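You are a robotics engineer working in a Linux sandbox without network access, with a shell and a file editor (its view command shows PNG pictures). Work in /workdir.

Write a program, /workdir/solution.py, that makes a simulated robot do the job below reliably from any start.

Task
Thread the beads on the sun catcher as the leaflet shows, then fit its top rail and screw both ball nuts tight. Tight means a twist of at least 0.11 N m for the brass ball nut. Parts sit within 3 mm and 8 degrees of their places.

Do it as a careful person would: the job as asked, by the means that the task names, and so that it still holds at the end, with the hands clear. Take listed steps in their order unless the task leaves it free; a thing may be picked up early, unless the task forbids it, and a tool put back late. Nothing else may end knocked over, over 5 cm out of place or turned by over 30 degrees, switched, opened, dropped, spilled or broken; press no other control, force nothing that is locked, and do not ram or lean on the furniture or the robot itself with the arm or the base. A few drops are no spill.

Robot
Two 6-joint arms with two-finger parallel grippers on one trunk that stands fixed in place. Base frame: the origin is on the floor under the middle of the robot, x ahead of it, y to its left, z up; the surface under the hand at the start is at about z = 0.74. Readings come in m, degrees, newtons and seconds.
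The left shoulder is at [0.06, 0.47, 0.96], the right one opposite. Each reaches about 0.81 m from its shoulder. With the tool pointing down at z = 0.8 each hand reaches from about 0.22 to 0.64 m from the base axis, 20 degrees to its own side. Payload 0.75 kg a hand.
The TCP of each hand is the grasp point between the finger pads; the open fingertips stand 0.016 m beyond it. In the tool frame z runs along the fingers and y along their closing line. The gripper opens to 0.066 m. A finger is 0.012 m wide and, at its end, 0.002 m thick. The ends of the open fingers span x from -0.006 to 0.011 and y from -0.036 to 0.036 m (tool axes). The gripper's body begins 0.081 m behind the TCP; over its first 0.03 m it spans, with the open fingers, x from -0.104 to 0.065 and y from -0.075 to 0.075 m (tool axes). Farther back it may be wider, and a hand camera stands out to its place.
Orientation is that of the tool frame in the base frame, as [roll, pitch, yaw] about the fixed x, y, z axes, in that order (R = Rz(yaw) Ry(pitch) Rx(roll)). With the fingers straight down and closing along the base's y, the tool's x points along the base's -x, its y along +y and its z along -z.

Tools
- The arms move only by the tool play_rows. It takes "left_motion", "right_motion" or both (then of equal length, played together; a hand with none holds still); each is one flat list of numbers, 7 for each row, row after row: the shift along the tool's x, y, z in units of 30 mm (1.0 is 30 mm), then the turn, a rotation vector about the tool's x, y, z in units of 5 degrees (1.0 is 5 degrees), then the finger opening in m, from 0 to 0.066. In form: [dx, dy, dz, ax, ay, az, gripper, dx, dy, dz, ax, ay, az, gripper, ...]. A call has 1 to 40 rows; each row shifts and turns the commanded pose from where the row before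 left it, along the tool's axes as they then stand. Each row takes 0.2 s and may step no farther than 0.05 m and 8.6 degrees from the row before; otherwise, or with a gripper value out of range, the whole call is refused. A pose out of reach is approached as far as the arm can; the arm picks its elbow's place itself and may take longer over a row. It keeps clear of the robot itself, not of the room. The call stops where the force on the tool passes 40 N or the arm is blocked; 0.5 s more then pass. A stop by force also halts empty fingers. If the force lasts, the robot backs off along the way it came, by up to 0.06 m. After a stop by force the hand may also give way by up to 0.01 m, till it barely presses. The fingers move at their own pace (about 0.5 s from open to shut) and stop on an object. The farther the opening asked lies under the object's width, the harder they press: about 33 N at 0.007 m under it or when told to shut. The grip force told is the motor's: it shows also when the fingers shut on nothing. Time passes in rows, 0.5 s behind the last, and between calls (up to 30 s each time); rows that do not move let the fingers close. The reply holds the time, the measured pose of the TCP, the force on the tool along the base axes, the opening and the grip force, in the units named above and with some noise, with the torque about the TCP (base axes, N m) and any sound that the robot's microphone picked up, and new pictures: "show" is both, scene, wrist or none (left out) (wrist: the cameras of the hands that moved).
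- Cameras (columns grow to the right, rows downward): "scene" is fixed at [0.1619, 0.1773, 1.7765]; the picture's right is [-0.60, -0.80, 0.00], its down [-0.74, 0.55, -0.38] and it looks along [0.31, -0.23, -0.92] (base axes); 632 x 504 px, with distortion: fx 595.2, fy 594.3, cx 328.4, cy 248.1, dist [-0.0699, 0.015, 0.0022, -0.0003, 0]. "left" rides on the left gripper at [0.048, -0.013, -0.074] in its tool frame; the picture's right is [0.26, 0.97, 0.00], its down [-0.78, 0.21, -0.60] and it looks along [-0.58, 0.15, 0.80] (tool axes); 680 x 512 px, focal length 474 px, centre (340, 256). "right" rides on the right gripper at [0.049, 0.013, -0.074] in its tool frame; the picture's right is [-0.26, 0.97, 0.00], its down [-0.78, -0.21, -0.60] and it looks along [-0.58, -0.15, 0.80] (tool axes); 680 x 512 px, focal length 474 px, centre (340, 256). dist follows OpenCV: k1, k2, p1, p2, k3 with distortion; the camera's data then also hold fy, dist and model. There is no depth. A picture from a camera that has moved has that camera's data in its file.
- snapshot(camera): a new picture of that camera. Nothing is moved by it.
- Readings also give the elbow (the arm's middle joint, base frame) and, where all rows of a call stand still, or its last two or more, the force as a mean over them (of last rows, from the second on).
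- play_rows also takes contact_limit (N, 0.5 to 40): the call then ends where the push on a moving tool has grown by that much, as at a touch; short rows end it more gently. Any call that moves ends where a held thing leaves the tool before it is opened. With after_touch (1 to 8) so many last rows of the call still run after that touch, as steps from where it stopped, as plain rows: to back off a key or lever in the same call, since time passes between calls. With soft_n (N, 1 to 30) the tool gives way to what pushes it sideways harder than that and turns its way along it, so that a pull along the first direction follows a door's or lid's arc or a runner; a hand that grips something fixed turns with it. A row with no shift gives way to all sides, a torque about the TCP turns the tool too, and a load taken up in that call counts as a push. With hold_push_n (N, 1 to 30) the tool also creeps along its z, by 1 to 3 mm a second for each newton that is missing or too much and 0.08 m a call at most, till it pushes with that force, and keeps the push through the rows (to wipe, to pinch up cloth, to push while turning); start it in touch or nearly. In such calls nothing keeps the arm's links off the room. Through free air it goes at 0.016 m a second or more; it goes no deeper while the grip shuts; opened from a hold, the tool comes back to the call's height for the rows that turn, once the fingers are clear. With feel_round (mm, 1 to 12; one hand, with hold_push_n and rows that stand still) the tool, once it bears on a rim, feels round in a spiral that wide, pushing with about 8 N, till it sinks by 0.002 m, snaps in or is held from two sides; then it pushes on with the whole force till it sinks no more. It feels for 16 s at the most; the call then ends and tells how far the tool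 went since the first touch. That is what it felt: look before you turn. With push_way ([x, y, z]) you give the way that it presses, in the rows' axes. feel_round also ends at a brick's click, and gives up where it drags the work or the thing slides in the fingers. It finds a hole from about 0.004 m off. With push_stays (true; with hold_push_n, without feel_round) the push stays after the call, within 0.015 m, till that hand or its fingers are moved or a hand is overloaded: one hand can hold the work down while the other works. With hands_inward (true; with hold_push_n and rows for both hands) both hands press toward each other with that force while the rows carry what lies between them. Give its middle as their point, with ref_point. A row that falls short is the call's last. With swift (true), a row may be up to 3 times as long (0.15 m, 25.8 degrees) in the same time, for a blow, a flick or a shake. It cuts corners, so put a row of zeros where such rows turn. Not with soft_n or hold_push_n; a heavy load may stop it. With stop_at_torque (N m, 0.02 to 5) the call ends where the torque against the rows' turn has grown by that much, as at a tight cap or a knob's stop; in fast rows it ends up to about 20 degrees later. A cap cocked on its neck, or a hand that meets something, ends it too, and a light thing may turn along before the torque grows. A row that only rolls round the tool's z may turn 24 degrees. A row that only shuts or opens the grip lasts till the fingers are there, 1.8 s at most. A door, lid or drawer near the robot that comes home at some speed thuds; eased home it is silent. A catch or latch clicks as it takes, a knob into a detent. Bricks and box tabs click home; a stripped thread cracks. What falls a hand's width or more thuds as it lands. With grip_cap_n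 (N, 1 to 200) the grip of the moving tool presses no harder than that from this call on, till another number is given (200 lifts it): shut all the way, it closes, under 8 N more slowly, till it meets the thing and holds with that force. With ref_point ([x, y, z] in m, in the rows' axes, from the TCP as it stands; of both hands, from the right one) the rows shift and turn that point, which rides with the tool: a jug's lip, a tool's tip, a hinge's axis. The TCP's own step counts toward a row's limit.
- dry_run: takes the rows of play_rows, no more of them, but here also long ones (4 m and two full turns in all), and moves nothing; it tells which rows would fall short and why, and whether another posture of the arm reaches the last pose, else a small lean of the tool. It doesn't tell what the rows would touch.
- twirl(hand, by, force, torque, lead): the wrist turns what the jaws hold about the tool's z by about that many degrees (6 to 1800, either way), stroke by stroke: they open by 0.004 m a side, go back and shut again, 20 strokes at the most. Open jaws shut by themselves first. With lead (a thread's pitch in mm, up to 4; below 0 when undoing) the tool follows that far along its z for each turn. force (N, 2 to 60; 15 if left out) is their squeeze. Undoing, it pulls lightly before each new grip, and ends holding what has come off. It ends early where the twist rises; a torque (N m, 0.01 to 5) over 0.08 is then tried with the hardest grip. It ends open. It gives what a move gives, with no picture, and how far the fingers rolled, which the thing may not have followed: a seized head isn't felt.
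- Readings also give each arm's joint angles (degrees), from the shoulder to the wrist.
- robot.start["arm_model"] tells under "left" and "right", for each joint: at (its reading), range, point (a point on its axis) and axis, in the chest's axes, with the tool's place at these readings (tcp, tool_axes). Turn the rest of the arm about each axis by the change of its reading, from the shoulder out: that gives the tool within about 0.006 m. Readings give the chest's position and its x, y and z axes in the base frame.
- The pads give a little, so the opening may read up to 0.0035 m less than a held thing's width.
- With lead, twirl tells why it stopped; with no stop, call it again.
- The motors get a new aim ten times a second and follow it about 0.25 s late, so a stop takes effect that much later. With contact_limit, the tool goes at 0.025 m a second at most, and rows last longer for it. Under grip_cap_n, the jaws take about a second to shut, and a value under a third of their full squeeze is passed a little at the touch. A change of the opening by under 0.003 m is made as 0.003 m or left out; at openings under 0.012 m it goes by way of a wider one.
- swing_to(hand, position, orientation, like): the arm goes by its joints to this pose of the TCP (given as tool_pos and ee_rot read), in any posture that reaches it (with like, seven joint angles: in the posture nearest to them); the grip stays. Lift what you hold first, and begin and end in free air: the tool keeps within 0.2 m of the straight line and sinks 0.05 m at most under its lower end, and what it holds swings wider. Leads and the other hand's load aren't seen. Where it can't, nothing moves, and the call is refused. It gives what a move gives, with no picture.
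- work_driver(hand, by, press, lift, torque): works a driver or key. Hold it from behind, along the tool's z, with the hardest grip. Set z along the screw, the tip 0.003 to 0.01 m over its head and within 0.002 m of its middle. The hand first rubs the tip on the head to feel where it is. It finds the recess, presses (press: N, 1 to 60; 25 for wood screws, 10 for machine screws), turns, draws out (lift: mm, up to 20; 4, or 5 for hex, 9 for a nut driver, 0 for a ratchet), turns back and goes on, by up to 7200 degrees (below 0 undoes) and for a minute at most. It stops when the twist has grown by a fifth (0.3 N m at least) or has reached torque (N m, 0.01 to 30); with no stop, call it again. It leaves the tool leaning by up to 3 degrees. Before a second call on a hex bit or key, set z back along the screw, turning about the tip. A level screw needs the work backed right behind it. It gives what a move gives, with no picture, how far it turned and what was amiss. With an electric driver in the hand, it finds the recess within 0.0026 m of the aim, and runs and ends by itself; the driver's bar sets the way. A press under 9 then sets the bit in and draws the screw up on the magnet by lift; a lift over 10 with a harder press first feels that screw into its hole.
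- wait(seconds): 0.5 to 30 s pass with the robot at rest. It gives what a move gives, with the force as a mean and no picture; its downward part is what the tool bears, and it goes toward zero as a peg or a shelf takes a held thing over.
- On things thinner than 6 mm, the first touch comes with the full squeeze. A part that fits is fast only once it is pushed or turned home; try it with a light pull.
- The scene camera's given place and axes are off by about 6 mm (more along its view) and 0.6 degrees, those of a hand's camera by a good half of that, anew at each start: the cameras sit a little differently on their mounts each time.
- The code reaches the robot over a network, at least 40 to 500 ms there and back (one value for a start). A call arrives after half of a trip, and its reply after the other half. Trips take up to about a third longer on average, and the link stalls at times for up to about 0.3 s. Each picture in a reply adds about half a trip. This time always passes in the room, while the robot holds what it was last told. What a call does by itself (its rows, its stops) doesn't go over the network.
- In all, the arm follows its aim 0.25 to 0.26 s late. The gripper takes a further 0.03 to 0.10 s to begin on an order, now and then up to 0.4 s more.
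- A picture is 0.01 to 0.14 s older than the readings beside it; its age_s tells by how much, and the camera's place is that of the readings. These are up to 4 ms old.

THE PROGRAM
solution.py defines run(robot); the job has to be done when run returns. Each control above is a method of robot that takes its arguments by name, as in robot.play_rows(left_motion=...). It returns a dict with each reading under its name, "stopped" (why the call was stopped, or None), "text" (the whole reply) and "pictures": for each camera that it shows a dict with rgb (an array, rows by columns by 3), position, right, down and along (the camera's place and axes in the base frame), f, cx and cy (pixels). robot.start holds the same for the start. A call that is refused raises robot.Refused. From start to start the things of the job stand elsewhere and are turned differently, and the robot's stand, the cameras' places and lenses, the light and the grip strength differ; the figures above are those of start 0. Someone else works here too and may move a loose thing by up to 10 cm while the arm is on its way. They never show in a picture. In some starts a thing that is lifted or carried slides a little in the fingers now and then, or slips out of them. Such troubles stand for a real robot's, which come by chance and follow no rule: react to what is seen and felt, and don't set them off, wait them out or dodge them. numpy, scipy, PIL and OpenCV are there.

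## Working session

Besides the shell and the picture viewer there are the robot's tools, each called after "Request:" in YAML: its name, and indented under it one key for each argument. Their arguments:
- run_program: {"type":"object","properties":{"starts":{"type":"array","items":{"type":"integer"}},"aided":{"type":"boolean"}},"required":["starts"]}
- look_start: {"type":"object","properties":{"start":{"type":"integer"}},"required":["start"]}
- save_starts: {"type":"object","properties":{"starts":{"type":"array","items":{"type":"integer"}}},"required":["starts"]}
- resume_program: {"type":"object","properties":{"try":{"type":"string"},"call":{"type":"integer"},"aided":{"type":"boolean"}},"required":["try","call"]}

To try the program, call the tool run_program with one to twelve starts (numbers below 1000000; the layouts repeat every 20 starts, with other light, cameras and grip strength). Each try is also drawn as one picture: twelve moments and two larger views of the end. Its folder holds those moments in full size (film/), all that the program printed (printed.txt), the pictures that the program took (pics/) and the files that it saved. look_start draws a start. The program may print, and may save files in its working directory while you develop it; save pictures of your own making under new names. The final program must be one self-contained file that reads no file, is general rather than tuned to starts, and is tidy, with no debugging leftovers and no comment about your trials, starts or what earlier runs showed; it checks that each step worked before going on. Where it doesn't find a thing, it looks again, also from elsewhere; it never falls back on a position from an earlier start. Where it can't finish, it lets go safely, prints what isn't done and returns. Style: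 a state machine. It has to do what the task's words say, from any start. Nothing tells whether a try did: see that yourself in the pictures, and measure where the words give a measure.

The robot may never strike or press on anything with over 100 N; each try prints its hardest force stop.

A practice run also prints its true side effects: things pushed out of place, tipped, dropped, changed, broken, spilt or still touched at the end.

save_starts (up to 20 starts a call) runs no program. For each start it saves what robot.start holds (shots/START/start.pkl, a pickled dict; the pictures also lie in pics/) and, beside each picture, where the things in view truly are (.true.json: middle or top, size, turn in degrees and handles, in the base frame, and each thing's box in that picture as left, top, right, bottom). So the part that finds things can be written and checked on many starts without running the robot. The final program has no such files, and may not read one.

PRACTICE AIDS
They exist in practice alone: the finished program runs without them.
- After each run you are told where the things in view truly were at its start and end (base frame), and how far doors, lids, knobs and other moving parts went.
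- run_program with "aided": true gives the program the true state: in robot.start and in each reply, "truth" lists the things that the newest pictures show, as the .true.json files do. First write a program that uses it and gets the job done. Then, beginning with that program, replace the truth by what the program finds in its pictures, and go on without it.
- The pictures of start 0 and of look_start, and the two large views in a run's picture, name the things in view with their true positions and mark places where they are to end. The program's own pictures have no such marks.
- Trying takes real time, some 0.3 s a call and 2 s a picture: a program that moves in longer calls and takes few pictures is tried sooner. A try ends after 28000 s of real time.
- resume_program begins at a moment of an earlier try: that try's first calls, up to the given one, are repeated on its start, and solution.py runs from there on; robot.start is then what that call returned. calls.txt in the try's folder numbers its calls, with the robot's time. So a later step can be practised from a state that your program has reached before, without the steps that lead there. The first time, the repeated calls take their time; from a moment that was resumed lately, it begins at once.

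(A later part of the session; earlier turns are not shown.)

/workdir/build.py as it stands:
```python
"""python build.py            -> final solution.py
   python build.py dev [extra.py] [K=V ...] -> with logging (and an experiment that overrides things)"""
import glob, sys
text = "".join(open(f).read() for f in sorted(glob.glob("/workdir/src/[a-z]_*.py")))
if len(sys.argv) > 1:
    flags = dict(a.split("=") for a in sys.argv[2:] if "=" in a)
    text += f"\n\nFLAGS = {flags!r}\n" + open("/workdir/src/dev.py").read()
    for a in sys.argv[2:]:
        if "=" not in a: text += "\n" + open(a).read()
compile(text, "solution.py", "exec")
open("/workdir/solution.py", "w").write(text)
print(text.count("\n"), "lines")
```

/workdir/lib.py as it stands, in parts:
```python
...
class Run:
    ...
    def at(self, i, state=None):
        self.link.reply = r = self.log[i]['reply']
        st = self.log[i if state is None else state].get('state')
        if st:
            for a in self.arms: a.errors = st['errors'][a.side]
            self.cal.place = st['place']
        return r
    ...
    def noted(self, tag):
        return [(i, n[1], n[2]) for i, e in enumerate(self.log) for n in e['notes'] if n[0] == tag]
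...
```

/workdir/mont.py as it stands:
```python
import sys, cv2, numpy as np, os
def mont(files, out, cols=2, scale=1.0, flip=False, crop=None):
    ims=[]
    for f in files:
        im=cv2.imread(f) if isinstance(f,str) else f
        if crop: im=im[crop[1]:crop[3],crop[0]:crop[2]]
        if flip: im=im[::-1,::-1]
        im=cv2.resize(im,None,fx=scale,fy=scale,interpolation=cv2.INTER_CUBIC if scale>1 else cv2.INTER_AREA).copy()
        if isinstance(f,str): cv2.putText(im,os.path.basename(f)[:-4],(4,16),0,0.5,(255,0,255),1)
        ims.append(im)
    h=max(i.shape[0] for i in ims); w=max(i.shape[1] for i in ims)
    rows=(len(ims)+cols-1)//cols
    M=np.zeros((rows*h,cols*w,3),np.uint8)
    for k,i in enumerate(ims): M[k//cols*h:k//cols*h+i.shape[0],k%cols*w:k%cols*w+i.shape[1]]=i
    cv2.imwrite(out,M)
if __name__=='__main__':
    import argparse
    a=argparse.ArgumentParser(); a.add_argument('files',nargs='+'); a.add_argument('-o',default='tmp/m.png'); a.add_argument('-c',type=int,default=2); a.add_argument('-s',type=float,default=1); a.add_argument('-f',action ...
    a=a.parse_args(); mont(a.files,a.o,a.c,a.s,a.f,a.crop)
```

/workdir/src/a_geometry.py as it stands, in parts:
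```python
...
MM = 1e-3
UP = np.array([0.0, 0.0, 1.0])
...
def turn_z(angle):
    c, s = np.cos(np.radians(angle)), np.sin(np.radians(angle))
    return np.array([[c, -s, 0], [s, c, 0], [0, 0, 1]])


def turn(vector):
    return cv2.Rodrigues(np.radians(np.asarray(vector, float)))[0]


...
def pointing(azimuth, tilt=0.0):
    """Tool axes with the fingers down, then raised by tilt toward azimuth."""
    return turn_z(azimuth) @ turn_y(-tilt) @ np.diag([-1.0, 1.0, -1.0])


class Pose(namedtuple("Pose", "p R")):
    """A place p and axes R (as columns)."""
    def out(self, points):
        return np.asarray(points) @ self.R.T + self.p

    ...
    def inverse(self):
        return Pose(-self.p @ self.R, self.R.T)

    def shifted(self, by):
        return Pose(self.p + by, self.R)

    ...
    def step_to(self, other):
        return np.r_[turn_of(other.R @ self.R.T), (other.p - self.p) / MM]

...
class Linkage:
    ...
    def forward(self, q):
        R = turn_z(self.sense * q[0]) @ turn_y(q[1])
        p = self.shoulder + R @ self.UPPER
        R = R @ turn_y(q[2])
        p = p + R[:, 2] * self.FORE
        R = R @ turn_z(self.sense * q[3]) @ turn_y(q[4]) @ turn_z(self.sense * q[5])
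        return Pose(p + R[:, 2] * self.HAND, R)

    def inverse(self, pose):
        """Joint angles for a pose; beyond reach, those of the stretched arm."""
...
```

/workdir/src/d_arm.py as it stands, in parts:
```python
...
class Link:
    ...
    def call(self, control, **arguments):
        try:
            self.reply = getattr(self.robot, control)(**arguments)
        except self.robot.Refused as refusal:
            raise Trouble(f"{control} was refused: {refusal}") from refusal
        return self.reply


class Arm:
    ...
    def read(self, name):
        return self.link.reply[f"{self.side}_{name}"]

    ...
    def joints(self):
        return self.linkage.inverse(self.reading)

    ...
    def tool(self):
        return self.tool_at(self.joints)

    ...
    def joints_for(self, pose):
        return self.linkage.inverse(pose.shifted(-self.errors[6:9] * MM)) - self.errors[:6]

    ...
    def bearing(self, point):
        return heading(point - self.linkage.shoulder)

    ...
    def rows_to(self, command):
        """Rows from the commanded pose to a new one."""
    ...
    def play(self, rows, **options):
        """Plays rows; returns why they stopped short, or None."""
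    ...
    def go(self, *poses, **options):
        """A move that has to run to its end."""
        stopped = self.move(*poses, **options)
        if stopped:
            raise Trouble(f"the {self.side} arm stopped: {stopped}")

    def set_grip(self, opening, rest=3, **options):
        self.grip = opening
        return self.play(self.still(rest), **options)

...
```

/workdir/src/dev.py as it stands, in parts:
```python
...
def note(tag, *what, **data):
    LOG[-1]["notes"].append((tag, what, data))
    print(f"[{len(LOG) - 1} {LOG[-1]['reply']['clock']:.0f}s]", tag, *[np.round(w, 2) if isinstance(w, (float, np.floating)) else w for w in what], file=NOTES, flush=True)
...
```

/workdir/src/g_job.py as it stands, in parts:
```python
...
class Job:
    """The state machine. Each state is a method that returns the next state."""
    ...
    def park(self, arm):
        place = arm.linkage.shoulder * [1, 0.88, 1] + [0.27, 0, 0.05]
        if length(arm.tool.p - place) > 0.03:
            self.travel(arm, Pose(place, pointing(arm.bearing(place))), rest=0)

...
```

```bash
cd /workdir; python - <<'E'
s=open('src/d_arm.py').read()
s=s.replace('''    def set_grip(self''','''    def swing_to(self, pose):
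        """Goes by the joints; afterwards the commanded pose is known exactly."""
        command = self.linkage.forward(self.joints_for(pose))
        angles = Rotation.from_matrix(command.R).as_euler("xyz", True)
        reply = self.link.call("swing_to", hand=self.side, position=command.p.tolist(), orientation=angles.tolist())
        self.command = self.reading if reply["stopped"] else command

    def set_grip(self''')
open('src/d_arm.py','w').write(s)
E
cat > e2.py <<'E'
def work(self):
    rng=np.random.default_rng(1)
    for arm in self.arms:
        place = arm.linkage.shoulder * [1, 0.88, 1] + [0.27, 0, 0.05]
        arm.swing_to(Pose(place, pointing(arm.bearing(place))))
    for arm,c,tilt in((self.left,np.array([.37,-.05,.94]),28),(self.right,np.array([.37,-.07,.94]),0)):
        for k in range(6):
            p=c+rng.uniform(-.04,.04,3)*[1,1,0];goal=Pose(p,pointing(arm.bearing(p)+rng.uniform(-20,20),tilt))
            A=turn_z(arm.bearing(p))
            def err(g): return (arm.tool.p-g.p)@A/MM
            arm.go(goal.shifted(UP*.04),goal);out=[err(goal)]
            for j in range(4): arm.go(goal,rest=0);out.append(err(goal))
            note('fix',arm.side,*out);out=[]
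            for j in range(1,7):
                g=goal.shifted(-UP*.0025*j);arm.go(g,rest=0);out.append(err(g))
            note('down',arm.side,*out)
            arm.go(goal.shifted(UP*.04),rest=0)
        note('lag',arm.lag);self.park(arm)
Job.work=work
E
python build.py dev e2.py
```

```text
828 lines
```

Request:
run_program:
  starts: [2,7]

```text
start 2: the program ran to its end; ended at 162 s after 148 calls; force stops 0; side effects: none; picture: runs/007_start2/film.png
truly, at the start (base frame, m): sun catcher frame middle [0.431, -0.149, 0.812], turned 59.0 degrees; big blue round bead middle [0.371, 0.149, 0.75], turned -91.0 degrees; big green bicone bead middle [0.325, 0.017, 0.75], turned 124.0 degrees; big yellow round bead middle [0.413, -0.315, 0.755], turned 115.0 degrees; big red barrel bead middle [0.483, -0.309, 0.755], turned -26.0 degrees; big purple bicone bead middle [0.492, 0.019, 0.75], turned -153.0 degrees; big green bicone bead middle [0.334, -0.324, 0.75], turned 102.0 degrees; big yellow round bead middle [0.499, 0.235, 0.755], turned 83.0 degrees; big orange round bead middle [0.395, -0.37, 0.755], turned 114.0 degrees; big blue round bead middle [0.421, 0.022, 0.75], turned 138.0 degrees; big red barrel bead middle [0.485, -0.405, 0.755], turned -69.0 degrees; big blue round bead middle [0.446, 0.159, 0.755], turned 140.0 degrees; big green bicone bead middle [0.404, 0.242, 0.755], turned -172.0 degrees; big yellow round bead middle [0.509, 0.15, 0.755], turned -136.0 degrees; big red barrel bead middle [0.467, 0.236, 0.755], turned -54.0 degrees; big purple bicone bead middle [0.337, -0.503, 0.751], turned 10.0 degrees
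truly, at the end (base frame, m): sun catcher frame middle [0.431, -0.149, 0.812], turned 59.0 degrees; big blue round bead middle [0.371, 0.149, 0.75], turned -91.0 degrees; big green bicone bead middle [0.325, 0.017, 0.75], turned 124.0 degrees; big yellow round bead middle [0.413, -0.315, 0.755], turned 115.0 degrees; big red barrel bead middle [0.483, -0.309, 0.755], turned -26.0 degrees; big purple bicone bead middle [0.492, 0.019, 0.75], turned -153.0 degrees; big green bicone bead middle [0.334, -0.324, 0.75], turned 102.0 degrees; big yellow round bead middle [0.499, 0.235, 0.755], turned 83.0 degrees; big orange round bead middle [0.395, -0.37, 0.755], turned 114.0 degrees; big blue round bead middle [0.421, 0.022, 0.75], turned 138.0 degrees; big red barrel bead middle [0.485, -0.405, 0.755], turned -69.0 degrees; big blue round bead middle [0.446, 0.159, 0.755], turned 140.0 degrees; big green bicone bead middle [0.404, 0.242, 0.755], turned -172.0 degrees; big yellow round bead middle [0.509, 0.15, 0.755], turned -136.0 degrees; big red barrel bead middle [0.467, 0.236, 0.755], turned -54.0 degrees; big purple bicone bead middle [0.337, -0.503, 0.751], turned 10.0 degrees
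cpu 0 calls 149

start 7: the program ran to its end; ended at 176 s after 148 calls; force stops 0; side effects: none; picture: runs/007_start7/film.png
truly, at the start (base frame, m): sun catcher frame middle [0.404, -0.077, 0.812], turned 155.0 degrees; big blue round bead middle [0.401, 0.201, 0.755], turned -89.0 degrees; big green bicone bead middle [0.367, 0.148, 0.755], turned -3.0 degrees; big yellow round bead middle [0.374, -0.375, 0.755], turned 107.0 degrees; big red barrel bead middle [0.329, -0.253, 0.755], turned -94.0 degrees; big purple bicone bead middle [0.452, 0.076, 0.75], turned -38.0 degrees; big green bicone bead middle [0.363, -0.455, 0.755], turned 86.0 degrees; big yellow round bead middle [0.455, 0.268, 0.755], turned -89.0 degrees; big orange round bead middle [0.414, -0.253, 0.755], turned -107.0 degrees; big blue round bead middle [0.357, 0.205, 0.755], turned -89.0 degrees; big red barrel bead middle [0.336, -0.206, 0.75], turned -13.0 degrees; big blue round bead middle [0.453, 0.2, 0.755], turned -89.0 degrees; big green bicone bead middle [0.351, 0.295, 0.755], turned 133.0 degrees; big yellow round bead middle [0.364, 0.07, 0.75], turned -93.0 degrees; big red barrel bead middle [0.405, 0.269, 0.755], turned -89.0 degrees; big purple bicone bead middle [0.418, -0.448, 0.755], turned -109.0 degrees
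truly, at the end (base frame, m): sun catcher frame middle [0.404, -0.077, 0.812], turned 155.0 degrees; big blue round bead middle [0.401, 0.201, 0.755], turned -89.0 degrees; big green bicone bead middle [0.367, 0.148, 0.755], turned -3.0 degrees; big yellow round bead middle [0.374, -0.375, 0.755], turned 107.0 degrees; big red barrel bead middle [0.329, -0.253, 0.755], turned -94.0 degrees; big purple bicone bead middle [0.452, 0.076, 0.75], turned -38.0 degrees; big green bicone bead middle [0.363, -0.455, 0.755], turned 86.0 degrees; big yellow round bead middle [0.455, 0.268, 0.755], turned -89.0 degrees; big orange round bead middle [0.414, -0.253, 0.755], turned -107.0 degrees; big blue round bead middle [0.357, 0.205, 0.755], turned -89.0 degrees; big red barrel bead middle [0.336, -0.206, 0.75], turned -13.0 degrees; big blue round bead middle [0.453, 0.2, 0.755], turned -89.0 degrees; big green bicone bead middle [0.351, 0.295, 0.755], turned 133.0 degrees; big yellow round bead middle [0.364, 0.07, 0.75], turned -93.0 degrees; big red barrel bead middle [0.405, 0.269, 0.755], turned -89.0 degrees; big purple bicone bead middle [0.418, -0.448, 0.755], turned -109.0 degrees
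cpu 0 calls 149
```

```bash
cd /workdir; cat runs/007_start2/notes.txt | sed 's/\([0-9]\.[0-9]\)[0-9]/\1/g' | cut -c1-170; tail -2 runs/007_start7/notes.txt
```

```text
[7 12s] fix left [-0.4 -3.5 -1.6 ] [ 0.5 -2.0 -1.4 ] [-0.1  1.2 -2.1 ] [-0.7  0.7 -2.1 ] [ 0.3  0.8 -1.3 ]
[13 17s] down left [-0.2   0.5 -1.4 ] [-0.3  0.0  1.  ] [-0.2  -1.1  0.3 ] [-0.2 -0.2 -0.1 ] [-0.4  0.9  0.  ] [-0.2  1.4  0.1 ]
[19 24s] fix left [ 1.0  0.8 -1.2 ] [ 0.3  1.5 -3.2 ] [ 0.2  0.3 -3.4 ] [ 0.3 -0.8  -1.4 ] [-1.0 -0.8  0.6 ]
[25 30s] down left [-0.2 -0.7  0.6 ] [-0.8 -0.4 -2.6 ] [-0.4 -0.0 -0.  ] [0.5 1.3 0.7 ] [-0.3   0.3 -0.4 ] [ 0.0  0.6  -0.7 ]
[31 36s] fix left [-3.1 -0.3 -1.6 ] [-3.3 -0.7  -6.4 ] [-1.8 -0.5 -4.6 ] [-0.3 -0.6 -2.  ] [-0.4 -0.5  2.4 ]
[37 42s] down left [ 0.0 -0.5  2.9 ] [-0.0 -0.3 -3.7 ] [-0.9 -0.3 -2.4 ] [-0.9 -0.2  0.5 ] [1.1 0.8 2.4 ] [0.3 1.3 1.9 ]
[43 48s] fix left [-0.4  -1.0 -4.1 ] [-0.4 -1.8  1.2 ] [ 0.3 -0.1  3.4 ] [ 1.2  0.1 -0.5 ] [-0.8  1.9 -1.9 ]
[49 54s] down left [1.2 0.0 1.7 ] [-0.7  0.2 -1.1 ] [-0.0  0.1 -1.9 ] [ 0.1  0.1 -0.8 ] [-0.3 -0.4  0.7 ] [-0.6 -0.4 -2.9 ]
[55 60s] fix left [ 0.0 -2.7  1.5 ] [-0.2 -1.1 -0.5 ] [ 0.1  0.4 -1.3 ] [-0.5  0.6  -0.3 ] [-0.6   1.5 -2.2 ]
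[61 66s] down left [-1.1  0.0 -1.3 ] [0.7 0.1 0.9 ] [-0.7 -1.0 -1.8 ] [-0.4 -1.2 -0.4 ] [-0.8 -0.1 -0.2 ] [-0.4  0.1   0.2 ]
[67 73s] fix left [-0.1 -1.2  3.  ] [-0.0 -1.0  0.2 ] [-0.8 -0.1  -5.2 ] [-0.8  0.1 -3.6 ] [0.6 0.2 1.  ]
[73 79s] down left [-0.0  0.9 -3.5 ] [-0.6 -1.0  0.8 ] [-0.8 -0.5 -1.8 ] [-0.6  -0.8 -0.1 ] [ 0.4 -0.5  1.  ] [ 1.0 -0.3  1.4 ]
[74 80s] lag [[-0.3   0.4  0.7 -0.2 -0.2 -0.3]
 [ 0.2  2.1  1.2   0.2 -0.2  0.3 ]]
[80 91s] fix right [0.3 1.9 3.8 ] [-0.1  1.7 -1.3 ] [-0.4  1.7 -0.8 ] [-0.8   0.6 -0.7 ] [-0.3 -0.3 -2.  ]
[86 96s] down right [-0.2 -0.9 -0.7 ] [-0.0 -0.8  0.6 ] [ 0.2 -0.7 -0.7 ] [-1.3  -0.9 -4.2 ] [-0.3  0.1 -0.4 ] [0.7 0.3 2.3 ]
[92 103s] fix right [1.5 2.9 2.3 ] [ 0.0 -0.0  0.9 ] [ 0.2 -0.2  0.4 ] [-0.1 -0.2 -1.5 ] [ 0.4 -0.6 -0.8 ]
[98 109s] down right [ 0.3 -0.7  0.  ] [ 0.6 -0.6  1.5 ] [ 0.6 -0.9  0.2 ] [ 0.6 -0.6   0.8 ] [ 1.0 -0.5  1.3 ] [ 0.4  -1.7 -0.5 ]
[104 116s] fix right [-1.5  -2.0 -1.6 ] [-0.8 -1.1 -2.  ] [-0.7 -1.3 -0.5 ] [ 0.3 -1.5  1.4 ] [ 0.3 -1.3  0.3 ]
[110 122s] down right [-0.3 -1.1  1.4 ] [ 0.6 -0.7  2.9 ] [-0.1 -1.3 -0.3 ] [-0.5 -0.4 -1.1 ] [-0.2 -0.5  -1.8 ] [-0.3 -0.4  0.1 ]
[116 129s] fix right [-1.5 -2.0  1.2 ] [ 4.1 -1.8  3.6 ] [-0.6 -1.9 -2.9 ] [ 1.1 -1.9   3.6 ] [ 0.3 -1.9  0.7 ]
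[122 134s] down right [ 0.1  -1.9  2.3 ] [ 1.3 -1.2  0.1 ] [-0.1 -1.2 -0.8 ] [ 0.0 -1.1  1.  ] [ 0.5 -0.9  0.8 ] [-0.0 -1.0 -0.3 ]
[128 141s] fix right [-1.7 -1.0 -4.  ] [-1.5 -1.0 -1.4 ] [ 0.1 -0.1   2.3 ] [ 0.2 -1.1 -0.7 ] [-0.3 -1.1   1.6 ]
[134 146s] down right [ 0.0  0.0 -0.7 ] [ 0.1 -0.1   0.4 ] [ 1.0 -0.3  2.6 ] [0.2 0.4 2.  ] [-0.7  0.6  -0.1 ] [-0.4  0.4 -1.  ]
[140 153s] fix right [ 0.5 -2.9  2.6 ] [-1.3 -1.9  0.7 ] [ 1.6 -0.8  1.5 ] [ 0.8 -1.7  0.6 ] [-0.3 -0.9  0.5 ]
[146 158s] down right [-1.4 -0.7 -0.4 ] [-2.1  -0.0 -0.2 ] [-0.2 -0.2  0.3 ] [ 0.8 -0.0  2.2 ] [-0.4 -0.2 -1.4 ] [ 0.0  0.4 -0.6 ]
[147 159s] lag [[-0.2   0.5 -0.1 -0.1  -0.5  -0.4]
 [ 0.3  2.    1.2  0.1   0.3  0.4]]
[147 173s] lag [[-0.2   0.36  0.14 -0.1  -0.22 -0.41]
 [ 0.39  2.17  0.95  0.1  -0.08  0.29]]
```

```bash
cd /workdir; cat > t2.py <<'E'
from lib import *
import matplotlib; matplotlib.use('Agg'); import matplotlib.pyplot as plt
E
python t2.py 2>&1 | tail -1; cat >> lib.py <<'E'
def joint_log(R, arm):
    """per call: (index, commanded joints, measured joints)"""
    out = []; R.at(0); cmd = arm.reading
    for i, e in enumerate(R.log):
        R.at(i)
        if e['control'] == 'swing_to' and e['args']['hand'] == arm.side:
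            cmd = Pose(np.array(e['args']['position']), Rotation.from_euler('xyz', e['args']['orientation'], True).as_matrix())
        elif e['args'].get(arm.side + '_motion'):
            for row in np.reshape(e['args'][arm.side + '_motion'], (-1, 7)):
                cmd = Pose(cmd.out(row[:3] * .03), cmd.R @ turn(row[3:6] * 5))
            if e['reply']['stopped']: cmd = arm.reading
        else: continue
        out.append((i, arm.linkage.inverse(cmd), arm.joints))
    return out
E
cat > t2.py <<'E'
from lib import *
R=Run('007_start2')
print(R.log[20]['reply']['left_tool_pos'],R.log[20]['reply']['left_ee_rot'],R.log[20]['reply']['left_joint angles'])
for arm,rng in ((R.arms[0],range(27,50)),(R.arms[1],range(112,135))):
    J=joint_log(R,arm)
    for (i,c,m),(_,c0,m0) in zip(J[1:],J):
        if i in rng: print(i,' | '.join('%5.2f %5.2f %5.2f'%(np.clip(c[k]-c0[k],-9,9),np.clip(m[k]-m0[k],-9,9),m[k]-c[k]) for k in range(5)))
E
python t2.py
```

```text
ModuleNotFoundError: No module named 'matplotlib'
[0.3542, -0.0563, 0.9381] [-179.9, 28.0, 115.7] [60.2, 33.7, 0.0, 68.3, 2.6, 50.1, -5.4]
27  1.33  0.87 -0.24 |  9.00  9.00 -0.13 | -9.00 -8.51  1.51 | -3.73 -3.61  0.18 | -0.31 -0.99 -0.37
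28 -0.19  0.05 -0.01 |  0.35  0.57  0.09 | -0.76 -0.30  1.97 |  0.26 -0.05 -0.13 |  0.25  0.34 -0.29
29 -0.22 -0.02  0.19 |  0.09  0.12  0.13 | -0.40 -0.48  1.90 |  0.15  0.00 -0.28 |  0.14  0.05 -0.37
30 -0.09  0.02  0.30 |  0.00  0.37  0.50 | -0.37 -1.18  1.08 |  0.04  0.00 -0.32 |  0.11  0.81  0.32
31 -0.06 -0.01  0.35 | -2.32 -0.45  2.37 |  1.13  0.10  0.06 |  0.01 -0.01 -0.34 | -0.20 -0.05  0.47
32 -0.03  0.01  0.38 |  1.68 -0.17  0.53 |  0.54  0.81  0.33 | -0.00 -0.03 -0.37 | -0.70 -1.05  0.12
33 -0.01 -0.02  0.37 |  0.74  0.61  0.40 |  0.31  0.46  0.48 | -0.03  0.02 -0.31 | -0.38 -0.58 -0.08
34 -0.01 -0.01  0.38 | -1.96  0.11  2.47 |  0.23 -0.10  0.14 |  0.01  0.02 -0.31 | -0.29  0.39  0.60
35 -0.01 -0.01  0.38 | -0.16 -0.08  2.55 |  0.37  0.10 -0.12 |  0.02 -0.00 -0.32 | -0.43 -0.12  0.91
36 -0.01 -0.11  0.28 | -0.02  0.04  2.61 |  0.59  0.27 -0.45 |  0.01  0.03 -0.30 | -0.82 -1.00  0.72
37  0.21 -0.03  0.04 | -0.00 -0.15  2.46 |  0.62  0.85 -0.22 |  0.01 -0.06 -0.37 | -0.55 -0.70  0.58
38  0.22  0.05 -0.13 |  0.87  0.22  1.81 | -9.00 -9.00  0.96 |  0.04  0.39 -0.03 |  9.00  9.00 -0.17
39 -2.36 -1.81  0.42 | -9.00 -9.00  0.47 |  9.00  9.00  0.27 |  2.32  1.79 -0.55 | -9.00 -9.00  0.01
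40  0.00 -0.04  0.38 | -2.06 -0.34  2.19 | -1.32 -0.45  1.14 |  0.21  0.47 -0.30 |  0.79  0.70 -0.07
41 -0.03 -0.25  0.16 |  1.47 -0.12  0.60 | -0.01 -0.14  1.01 | -0.17  0.33  0.21 | -0.40 -0.03  0.30
42  0.26  0.03 -0.08 |  0.49  0.33  0.44 |  0.75  0.26  0.51 | -0.40 -0.20  0.42 | -0.11 -0.69 -0.29
43  0.11  0.00 -0.19 | -0.66  0.02  1.12 | -0.52  0.02  1.05 | -0.10 -0.75 -0.24 |  0.44  0.64 -0.09
44  0.08 -0.02 -0.28 |  0.25  0.01  0.88 |  0.74 -0.02  0.30 |  0.66  0.82 -0.07 | -0.84 -0.67  0.08
45  0.07  0.03 -0.33 |  0.61  0.10  0.37 |  0.66  0.75  0.39 | -0.63 -0.16  0.39 | -0.29 -0.46 -0.08
46  0.03 -0.01 -0.37 |  0.19  0.37  0.56 | -0.43 -0.01  0.82 | -0.04  0.07  0.51 | -0.31 -0.26 -0.04
47  0.03 -0.00 -0.40 | -0.09  0.03  0.68 |  0.67  0.30  0.45 | -0.01  0.03  0.54 | -0.49 -0.53 -0.07
48  0.02  0.12 -0.31 |  0.27 -0.04  0.36 |  0.24  0.27  0.47 |  0.01 -0.21  0.32 | -0.22 -0.24 -0.09
49 -0.24  0.03 -0.04 |  0.27  0.61  0.71 |  0.20 -0.01  0.26 |  0.29 -0.16 -0.14 | -0.44 -0.01  0.34
112  2.86  2.74 -0.41 | -8.95 -9.00  0.20 |  9.00  9.00  0.22 | -0.18 -0.17 -0.07 | -9.00 -9.00  0.32
113  0.00 -0.00 -0.42 |  0.13  0.53  0.60 | -1.77 -1.35  0.63 |  0.08  0.08 -0.07 | -0.10  0.05  0.47
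114  0.00  0.01 -0.41 | -1.29 -0.11  1.78 |  1.66  1.45  0.42 | -0.02 -0.05 -0.09 |  0.01 -0.48 -0.01
115  0.00 -0.03 -0.44 | -0.09 -0.21  1.67 | -1.66 -0.92  1.16 |  0.04  0.07 -0.06 |  0.70  0.69 -0.02
116  0.00  0.02 -0.42 |  0.40  0.04  1.31 |  1.50  0.50  0.16 | -0.06 -0.07 -0.06 | -0.70 -0.41  0.26
117 -0.00  0.02 -0.40 |  0.64 -0.09  0.58 |  0.37  0.32  0.12 |  0.04 -0.03 -0.13 | -0.43 -0.33  0.36
118  0.00  0.05 -0.35 |  0.43  0.37  0.52 |  0.36  0.30  0.06 |  0.05  0.07 -0.11 | -0.48 -0.80  0.04
119  0.04 -0.03 -0.42 |  0.07  0.05  0.50 |  0.36  0.58  0.29 | -0.01  0.09 -0.01 | -0.25 -0.35 -0.05
120 -0.02  0.02 -0.39 |  0.13  0.01  0.38 |  0.18  0.12  0.23 | -0.15 -0.03  0.11 | -0.45 -0.23  0.17
121  0.01  0.04 -0.36 |  0.12  0.15  0.42 |  0.33  0.27  0.17 | -0.06 -0.03  0.14 | -0.41 -0.52  0.05
122  0.02  0.01 -0.37 |  0.12  0.44  0.73 |  0.30 -0.02 -0.15 | -0.03 -0.04  0.13 | -0.35  0.12  0.53
123  0.03  0.23 -0.18 | -3.06 -1.93  1.86 | -8.89 -7.13  1.61 |  0.01 -0.12 -0.00 |  9.00  8.67 -0.83
124 -3.31 -2.90  0.24 |  9.00  9.00  0.92 | -9.00 -9.00  1.15 |  0.18  0.06 -0.12 |  0.57  1.01 -0.39
125  0.28 -0.00 -0.04 |  0.63 -0.01  0.28 | -1.52 -0.49  2.19 |  0.06  0.00 -0.18 |  0.97  0.49 -0.87
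126  0.16  0.01 -0.19 |  0.00  0.11  0.39 | -0.32 -0.90  1.61 |  0.04  0.25  0.03 |  0.11  0.44 -0.54
127  0.08  0.00 -0.27 |  0.05  0.01  0.35 |  1.44  0.55  0.72 | -0.25 -0.31 -0.04 | -0.72 -0.61 -0.43
128  0.05  0.02 -0.30 |  0.03  0.21  0.54 | -1.32 -0.82  1.22 |  0.17 -0.03 -0.24 |  0.72  1.02 -0.13
129  0.03  0.03 -0.30 | -0.57 -0.06  1.04 |  1.73  1.03  0.53 |  0.05  0.26 -0.03 | -1.17 -1.21 -0.18
130  0.01 -0.02 -0.33 |  0.11  0.06  0.99 |  0.35  0.17  0.35 | -0.16  0.00  0.13 | -0.38 -0.22 -0.02
131  0.02  0.10 -0.25 |  0.07 -0.01  0.92 |  0.46  0.07 -0.04 | -0.08 -0.35 -0.13 | -0.48 -0.31  0.15
132 -0.21  0.00 -0.04 |  0.24  0.01  0.69 |  0.61  0.57 -0.09 |  0.22  0.23 -0.12 | -0.55 -0.42  0.28
133 -0.16  0.01  0.12 |  0.24 -0.07  0.39 |  0.51  1.00  0.40 |  0.02  0.02 -0.12 | -0.55 -0.84 -0.01
134 -0.13  0.01  0.26 |  0.14  0.35  0.60 |  0.03  0.02  0.40 | -0.00 -0.07 -0.18 | -0.35 -0.16  0.18
```

```bash
cd /workdir; cat >> lib.py <<'E'
def torques(arm):
    q = arm.joints; P = arm.linkage.forward(q); F = np.array(arm.read('contact_force')); M = np.array(arm.read('moment'))
    t = []
    for k in range(6):
        s = P.step_to(arm.linkage.forward(q + np.eye(6)[k] * .01)) / np.radians(.01)
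        t.append(np.radians(s[:3]) @ M + s[3:] * MM @ F)
    return np.array(t)
E
cat > t2.py <<'E'
from lib import *
R=Run('007_start2')
for arm,rng in ((R.arms[0],range(27,46)),(R.arms[1],range(112,112))):
    J=joint_log(R,arm);T=[];Lg=[]
    for (i,c,m),(_,c0,m0) in zip(J[1:],J):
        R.at(i);t=torques(arm);T.append(t);Lg.append(m-c)
        if i in rng: print(i,' | '.join('%5.2f %5.2f %5.2f'%(np.clip(m[k]-m0[k],-9,9),m[k]-c[k],t[k]) for k in range(5)),arm.read('contact_force'))
    T=np.array(T);Lg=np.array(Lg)
    for k in range(6):
        p=np.polyfit(T[:,k],Lg[:,k],1);print(k,p,np.std(Lg[:,k]-np.polyval(p,T[:,k])),np.std(Lg[:,k]))
print(R.log[30]['reply']['text'])
E
python t2.py
```

```text
27  0.87 -0.24  0.24 |  9.00 -0.13 -0.78 | -8.51  1.51 -0.53 | -3.61  0.18  0.06 | -0.99 -0.37 -0.14 [-0.1, -0.5, 1.3]
28  0.05 -0.01  0.01 |  0.57  0.09  1.05 | -0.30  1.97  1.73 | -0.05 -0.13 -0.04 |  0.34 -0.29  1.11 [-2.8, 5.1, -1.5]
29 -0.02  0.19 -0.07 |  0.12  0.13  0.07 | -0.48  1.90  0.97 |  0.00 -0.28  0.00 |  0.05 -0.37  0.84 [-2.4, 4.4, 0.0]
30  0.02  0.30 -0.01 |  0.37  0.50  0.93 | -1.18  1.08  1.67 |  0.00 -0.32  0.00 |  0.81  0.32  1.15 [-3.0, 5.2, -1.3]
31 -0.01  0.35  0.19 | -0.45  2.37 -0.25 |  0.10  0.06 -1.30 | -0.01 -0.34  0.07 | -0.05  0.47 -1.14 [2.6, -5.4, 0.1]
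32  0.01  0.38 -0.35 | -0.17  0.53 -0.44 |  0.81  0.33 -0.57 | -0.03 -0.37 -0.08 | -1.05  0.12 -0.32 [1.3, -1.2, 0.7]
33 -0.02  0.37  0.04 |  0.61  0.40 -0.52 |  0.46  0.48 -0.28 |  0.02 -0.31  0.04 | -0.58 -0.08 -0.02 [-0.1, 0.0, 0.9]
34 -0.01  0.38 -0.46 |  0.11  2.47  0.70 | -0.10  0.14  0.54 |  0.02 -0.31 -0.10 |  0.39  0.60  0.19 [0.3, 0.9, -1.1]
35 -0.01  0.38  0.49 | -0.08  2.55 -0.02 |  0.10 -0.12 -0.26 | -0.00 -0.32  0.12 | -0.12  0.91 -0.22 [0.0, -1.6, 0.0]
36 -0.11  0.28  0.18 |  0.04  2.61  0.15 |  0.27 -0.45 -1.16 |  0.03 -0.30  0.15 | -1.00  0.72 -1.06 [3.0, -6.1, -0.4]
37 -0.03  0.04  0.07 | -0.15  2.46 -0.08 |  0.85 -0.22 -1.06 | -0.06 -0.37  0.04 | -0.70  0.58 -0.90 [2.6, -4.7, -0.1]
38  0.05 -0.13 -0.48 |  0.22  1.81  0.34 | -9.00  0.96  0.49 |  0.39 -0.03 -0.10 |  9.00 -0.17  0.33 [-0.2, 1.8, -0.6]
39 -1.81  0.42  0.06 | -9.00  0.47 -0.35 |  9.00  0.27 -0.44 |  1.79 -0.55  0.01 | -9.00  0.01 -0.16 [0.4, -0.9, 0.7]
40 -0.04  0.38  0.71 | -0.34  2.19  0.68 | -0.45  1.14  0.40 |  0.47 -0.30  0.16 |  0.70 -0.07  0.07 [-1.0, -0.8, -1.2]
41 -0.25  0.16 -0.04 | -0.12  0.60  0.01 | -0.14  1.01  0.97 |  0.33  0.21 -0.06 | -0.03  0.30  0.73 [-1.9, 3.4, 0.2]
42  0.03 -0.08 -0.43 |  0.33  0.44 -1.01 |  0.26  0.51 -0.77 | -0.20  0.42 -0.13 | -0.69 -0.29 -0.21 [0.9, 0.0, 1.8]
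43  0.00 -0.19 -0.43 |  0.02  1.12 -0.16 |  0.02  1.05  0.18 | -0.75 -0.24 -0.12 |  0.64 -0.09  0.21 [0.1, 1.4, 0.4]
44 -0.02 -0.28 -0.01 |  0.01  0.88 -0.11 | -0.02  0.30  0.09 |  0.82 -0.07  0.05 | -0.67  0.08  0.13 [-0.4, 0.5, 0.3]
45  0.03 -0.33 -0.16 |  0.10  0.37 -1.12 |  0.75  0.39 -0.60 | -0.16  0.39 -0.06 | -0.46 -0.08 -0.07 [0.0, 0.6, 2.0]
0 [0.02 0.02] 0.2503251680989385 0.25040729359188896
1 [0.58 1.18] 0.6895629528042245 0.7724996501730014
2 [0.51 0.68] 0.3978662950653021 0.5701844511440664
3 [0.03 0.  ] 0.2788549478944535 0.27886639556497456
4 [-0.18  0.05] 0.32481987119940464 0.33811203616768803
5 [ 6.19 -0.04] 0.3540469941433094 0.42921280161718783
0 [ 0.22 -0.15] 0.26039625842873393 0.2681387274529566
1 [0.32 0.93] 0.48436989922926194 0.5114781899161205
2 [0.5  0.56] 0.4494556254257868 0.5785465982599748
3 [-0.   -0.05] 0.1290183329576942 0.1290191481867799
4 [-0.1   0.03] 0.3313872439902877 0.33595259283606493
5 [ 6.31 -0.1 ] 0.20985619038693093 0.3036314300810998
clock: 35.2
left_tool_pos: [0.3732, -0.0878, 0.938]
left_ee_rot: [179.9, 27.5, 120.9]
left_contact_force: [-3.0, 5.2, -1.3]
left_moment: [-0.02, -0.04, 0.05]
left_opening: 0.066
left_grasp_force: 0.0
left_joint angles: [61.0, 43.1, 0.0, 51.3, -1.1, 58.1, 2.2]
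left_elbow: [0.1808, 0.253, 1.138]
right_tool_pos: [0.3283, -0.4132, 1.0045]
right_ee_rot: [179.9, -1.0, -168.3]
right_contact_force: [0.1, 0.0, -0.9]
right_moment: [-0.02, 0.0, 0.0]
right_opening: 0.066
right_grasp_force: 0.0
right_joint angles: [11.9, -14.2, 0.0, 116.0, 0.1, 79.2, 0.2]
right_elbow: [0.0449, -0.4732, 1.2649]
left joints allow a turn about the tool's z of: [170.0, -170.0]
chest position: [-0.0002, 0.0002, 0.96]
chest axes: [[1.0, 0.0, 0.0], [0.0, 1.0, 0.0], [0.0, 0.0, 1.0]]
```

```bash
cd /workdir; cat > e2.py <<'E'
def work(self):
    for arm in self.arms:
        place = arm.linkage.shoulder * [1, 0.88, 1] + [0.27, 0, 0.05]
        arm.swing_to(Pose(place, pointing(arm.bearing(place))))
    for arm,p,tilt in((self.left,np.array([.39,-.07,.95]),28),(self.right,np.array([.40,-.05,.95]),0)):
        goal=Pose(p,pointing(arm.bearing(p)+15,tilt))
        arm.go(goal.shifted(UP*.04),goal)
        q=arm.linkage.inverse(arm.command);note('q',q,arm.joints-q)
        q[2]=arm.joints[2]-0.65
        for j,st,pat in((2,0,[1,1]),(4,.15,[1]*7+[-1]*10+[1]*6),(3,.15,[1]*7+[-1]*10+[1]*6),(0,.12,[1]*10+[-1]*12),(1,.2,[1]*12)):
            for s in pat:
                m0=arm.joints;q[j]+=s*st;arm.play(arm.rows_to(arm.linkage.forward(q)))
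                note('step',j,s*st,arm.joints-m0,(arm.joints-q)[j])
        self.park(arm)
Job.work=work
E
python build.py dev e2.py
```

```text
824 lines
```

Request:
run_program:
  starts: [2]
  aided: true

```text
start 2: the program ran to its end; ended at 167 s after 170 calls; force stops 0; side effects: none; picture: runs/008_start2/film.png
truly, at the start (base frame, m): sun catcher frame middle [0.431, -0.149, 0.812], turned 59.0 degrees; big blue round bead middle [0.371, 0.149, 0.75], turned -91.0 degrees; big green bicone bead middle [0.325, 0.017, 0.75], turned 124.0 degrees; big yellow round bead middle [0.413, -0.315, 0.755], turned 115.0 degrees; big red barrel bead middle [0.483, -0.309, 0.755], turned -26.0 degrees; big purple bicone bead middle [0.492, 0.019, 0.75], turned -153.0 degrees; big green bicone bead middle [0.334, -0.324, 0.75], turned 102.0 degrees; big yellow round bead middle [0.499, 0.235, 0.755], turned 83.0 degrees; big orange round bead middle [0.395, -0.37, 0.755], turned 114.0 degrees; big blue round bead middle [0.421, 0.022, 0.75], turned 138.0 degrees; big red barrel bead middle [0.485, -0.405, 0.755], turned -69.0 degrees; big blue round bead middle [0.446, 0.159, 0.755], turned 140.0 degrees; big green bicone bead middle [0.404, 0.242, 0.755], turned -172.0 degrees; big yellow round bead middle [0.509, 0.15, 0.755], turned -136.0 degrees; big red barrel bead middle [0.467, 0.236, 0.755], turned -54.0 degrees; big purple bicone bead middle [0.337, -0.503, 0.751], turned 10.0 degrees
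truly, at the end (base frame, m): sun catcher frame middle [0.431, -0.149, 0.812], turned 59.0 degrees; big blue round bead middle [0.371, 0.149, 0.75], turned -91.0 degrees; big green bicone bead middle [0.325, 0.017, 0.75], turned 124.0 degrees; big yellow round bead middle [0.413, -0.315, 0.755], turned 115.0 degrees; big red barrel bead middle [0.483, -0.309, 0.755], turned -26.0 degrees; big purple bicone bead middle [0.492, 0.019, 0.75], turned -153.0 degrees; big green bicone bead middle [0.334, -0.324, 0.75], turned 102.0 degrees; big yellow round bead middle [0.499, 0.235, 0.755], turned 83.0 degrees; big orange round bead middle [0.395, -0.37, 0.755], turned 114.0 degrees; big blue round bead middle [0.421, 0.022, 0.75], turned 138.0 degrees; big red barrel bead middle [0.485, -0.405, 0.755], turned -69.0 degrees; big blue round bead middle [0.446, 0.159, 0.755], turned 140.0 degrees; big green bicone bead middle [0.404, 0.242, 0.755], turned -172.0 degrees; big yellow round bead middle [0.509, 0.15, 0.755], turned -136.0 degrees; big red barrel bead middle [0.467, 0.236, 0.755], turned -54.0 degrees; big purple bicone bead middle [0.337, -0.503, 0.751], turned 10.0 degrees
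cpu 0 calls 171
```

```bash
cd /workdir; cat > t2.py <<'E'
from lib import *
R=Run('008_start2');print([w for i,w,d in R.noted('q')])
N=[w for i,w,d in R.noted('step')]
import itertools
for j,g in itertools.groupby(N,lambda w:w[0]):
    g=list(g);print('joint',j,'cmd',' '.join('%3.0f'%(w[1]*100) for w in g))
    for k in range(5):
        if k==j or np.abs([w[2][k] for w in g]).max()>.07: print('   moved',k,' ',' '.join('%3.0f'%(w[2][k]*100) for w in g))
    print('   lag      ',' '.join('%3.0f'%(w[3]*100) for w in g))
E
python t2.py
```

```text
[[array([61.09, 43.45, 50.95, -9.07, 60.18, 20.67]), array([-0.06,  0.63, -0.24,  0.46,  0.66, -0.51])], [array([ 50.94,  41.48,  47.15,   0.54,  90.37, -15.3 ]), array([-0.45,  2.78, -1.4 ,  0.14,  1.11,  0.14])]]
joint 2 cmd   0   0
   moved 1    24   0
   moved 2   -13   2
   moved 3     9  -0
   moved 4   -46  -2
   lag        52  54
joint 4 cmd  15  15  15  15  15  15  15 -15 -15 -15 -15 -15 -15 -15 -15 -15 -15  15  15  15  15  15  15
   moved 0    -1   4  -1  -1   1  -1  -4  -3   1   8  -4   1   0   0   2  -2   1  -1   0   3  -1  -1  -2
   moved 1     1  -3   6  -1  -1  -2   6  -1   1  -4   7   8   7   1   1   3   3   1  -4   1  -1   1  -0
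   moved 2    -3  11 -12   7   3   8   7   1  -9 -14 -15 -14  -7  -3   5   0  -1  -3   9   1 -27 -10   3
   moved 3     1 -28   5   5  -1  -0   0  12  -4 -15  13  -8  -2   5  -5   4  -0   1  -1 -13   1   5   5
   moved 4     1 -10  15  35  -1  -6  72  -4  -2   1   4 -13 -31 -43 -15 -37  -1   1  -5   3  92  17   6
   lag         4 -21 -21  -1 -17 -37  20  31  44  60  79  81  65  37  37  15  29  15  -5 -17  60  62  53
joint 3 cmd  15  15  15  15  15  15  15 -15 -15 -15 -15 -15 -15 -15 -15 -15 -15  15  15  15  15  15  15
   moved 1     0  -1  -2   8   0   0  -7  -3   3   1   6   3   0  -6   3  -2   0  -2  -2   0  -4   1   9
   moved 2     0   6   8 -19   0   2  38  24  -5  -4 -14  -6   0   9  -4   6   0   6   6   2   9   7 -19
   moved 3     0  -1  -0  34   0  -0  23  10  -3   1 -33 -12   0 -38  -6  -0   0  -0  -0  -0  -1  43 -12
   moved 4     0  -5  -6  31   0  -2 -71 -25  24   3  30   7   0 -34   3  -4   0  -4  -4  -2  -5  21  14
   lag        21   5 -10   9  -6 -21 -14  12  23  39  21  24  39  16  25  40  55  40  24   9  -6  21  -6
joint 0 cmd  12  12  12  12  12  12  12  12  12  12 -12 -12 -12 -12 -12 -12 -12 -12 -12 -12 -12 -12
   moved 0    -4   5  14  14   3   1  19   8  19   5   3   0   0  -2 -11 -19  -4 -12   0 -24  -5 -19
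   moved 1    -5   2  -3  -4  -1  -1   5  -3  -3  -0  10   2   0  -2  -5   1   1  -2   0   6  -9  -5
   moved 2     8  -4   2   7  40   2  -8  -1   5   1 -18  -6   0   6   7  -1   1  -2  -0 -10  19   4
   moved 3     6  -7  -6  -7  43  -1   1   1   0   3  -8   0   0   7 -11   9  -9   6  -5   2  -2  -1
   moved 4    -5   4  -8  -1 -44  -1   3   3  -2  -1  21   4   0 -16   1  -4   0   2   2   3 -20   0
   lag       -14 -21 -19 -17 -26 -38 -31 -35 -28 -35 -20  -8   4  15  16   9  17  16  29  17  24  17
joint 1 cmd  20  20  20  20  20  20  20  20  20  20  20  20
   moved 1     7   0   7   2   5  75  -4  27  10   5   6  42
   moved 2   -11  -2  -2  -3  22 -65  11  -8  -5  -4  28  20
   moved 3    -6   1  -5   3  -2   1  -2   7 -13  13   2 -10
   moved 4    49   2 -14 -21 -27 107 -38  -0  -1  -5 -36  14
   lag        96  76  63  45  29  84  60  68  58  43  29  52
joint 2 cmd   0   0
   moved 0    19   3
   moved 1   -20   4
   moved 2   -74 -12
   moved 3   -10   3
   moved 4   -22  -2
   lag        -9 -21
joint 4 cmd  15  15  15  15  15  15  15 -15 -15 -15 -15 -15 -15 -15 -15 -15 -15  15  15  15  15  15  15
   moved 1   -17 -45   7  -2 -12  -2   8  -3  -3   5  -8   3  -4  -8   3  -9   1   3   4  -2  -0 -16   9
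   moved 2   -10  69 -26  -2  53   2 -20   1   1 -17   9  -9   3  19  -9  12 -10  -9   8   2 -26  48  18
   moved 3     3  -7  -3   0  -7  -0  -3 -10   5   3  -4  -0  -2  11  -0  -0  -4  -0   3  -0  -2   1  11
   moved 4   -25 -37  70   4 -53   0  63  -1 -18   2 -23   6 -31 -50   6  -3 -14   6 -22   0 108 -74   7
   lag        47  -5  50  39 -29 -44   5  19  16  33  25  46  30  -4  17  28  30  21 -16 -31  63 -26 -34
joint 3 cmd  15  15  15  15  15  15  15 -15 -15 -15 -15 -15 -15 -15 -15 -15 -15  15  15  15  15  15  15
   moved 1    -1 -16  -5  12  -0 -10  -3   3  -2  -0   1   3  -8  10 -17   1   0  -6  12  -6   2  -7   3
   moved 2    -2  27   8 -25  -4  15  -1  -8  -1   1 -11  -9  12 -22  35  -4  -2   7 -32   7  -6  10  -6
   moved 3     7  -7   0  70  -3   3  -0  -0  -0   0 -29   0   5 -18 -31  -8   0   3  -3   3  10   3  -0
   moved 4    15 -23  -2  22  13 -14   3   6   2  -0   2   6 -24  38 -58  32   2 -11  29 -11   7 -12   4
   lag        -8 -30 -45  11  -7 -19 -35 -20  -5  10  -4  12  32  29  14  21  36  23   6  -6 -12 -24 -39
joint 0 cmd  12  12  12  12  12  12  12  12  12  12 -12 -12 -12 -12 -12 -12 -12 -12 -12 -12 -12 -12
   moved 0     0   3   7  13  17   3   3  11  25  14   2  -1   4   0  -7  -3  -1 -17 -38   2  -8 -12
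   moved 1     0 -18   8   4  -3  -2  -3  -1   8  -4   3  -6   4   0  -1   0  -1   3  -6  -2   3   3
   moved 2    -2  32 -17  -8   6   0   2   5 -23 -12  -8   9  -9  -2   5  -1   1  -7  10   4   5  12
   moved 3     0  15   3  -0   0  33  -0  -0 -15   3   0   3 -10   0   3 -17   0  -0  39 -17  -3   7
   moved 4     2 -31   0   4  -3  32   1  -5  31   6   5 -13   3   2 -13 -15  -0   4   6 -17   2  -3
   lag       -18 -27 -33 -31 -27 -36 -45 -46 -33 -31 -17  -6  10  22  27  36  47  42  17  30  35  35
joint 1 cmd  20  20  20  20  20  20  20  20  20  20  20  20
   moved 1    -9   2  -4   2  -2  24  40  -9  57   8   2   5
   moved 2    32  -6  30  -4   5  -4 -48  19 -11  -1   1  69
   moved 3    -5   0  -2   4   3  -8  -4   1  -9  -3  -0   3
   moved 4    -5   4 -57  24 -13   9  59 -51  25   3  -4 -84
   lag        98  80  56  38  16  20  40  11  48  35  18   3
```

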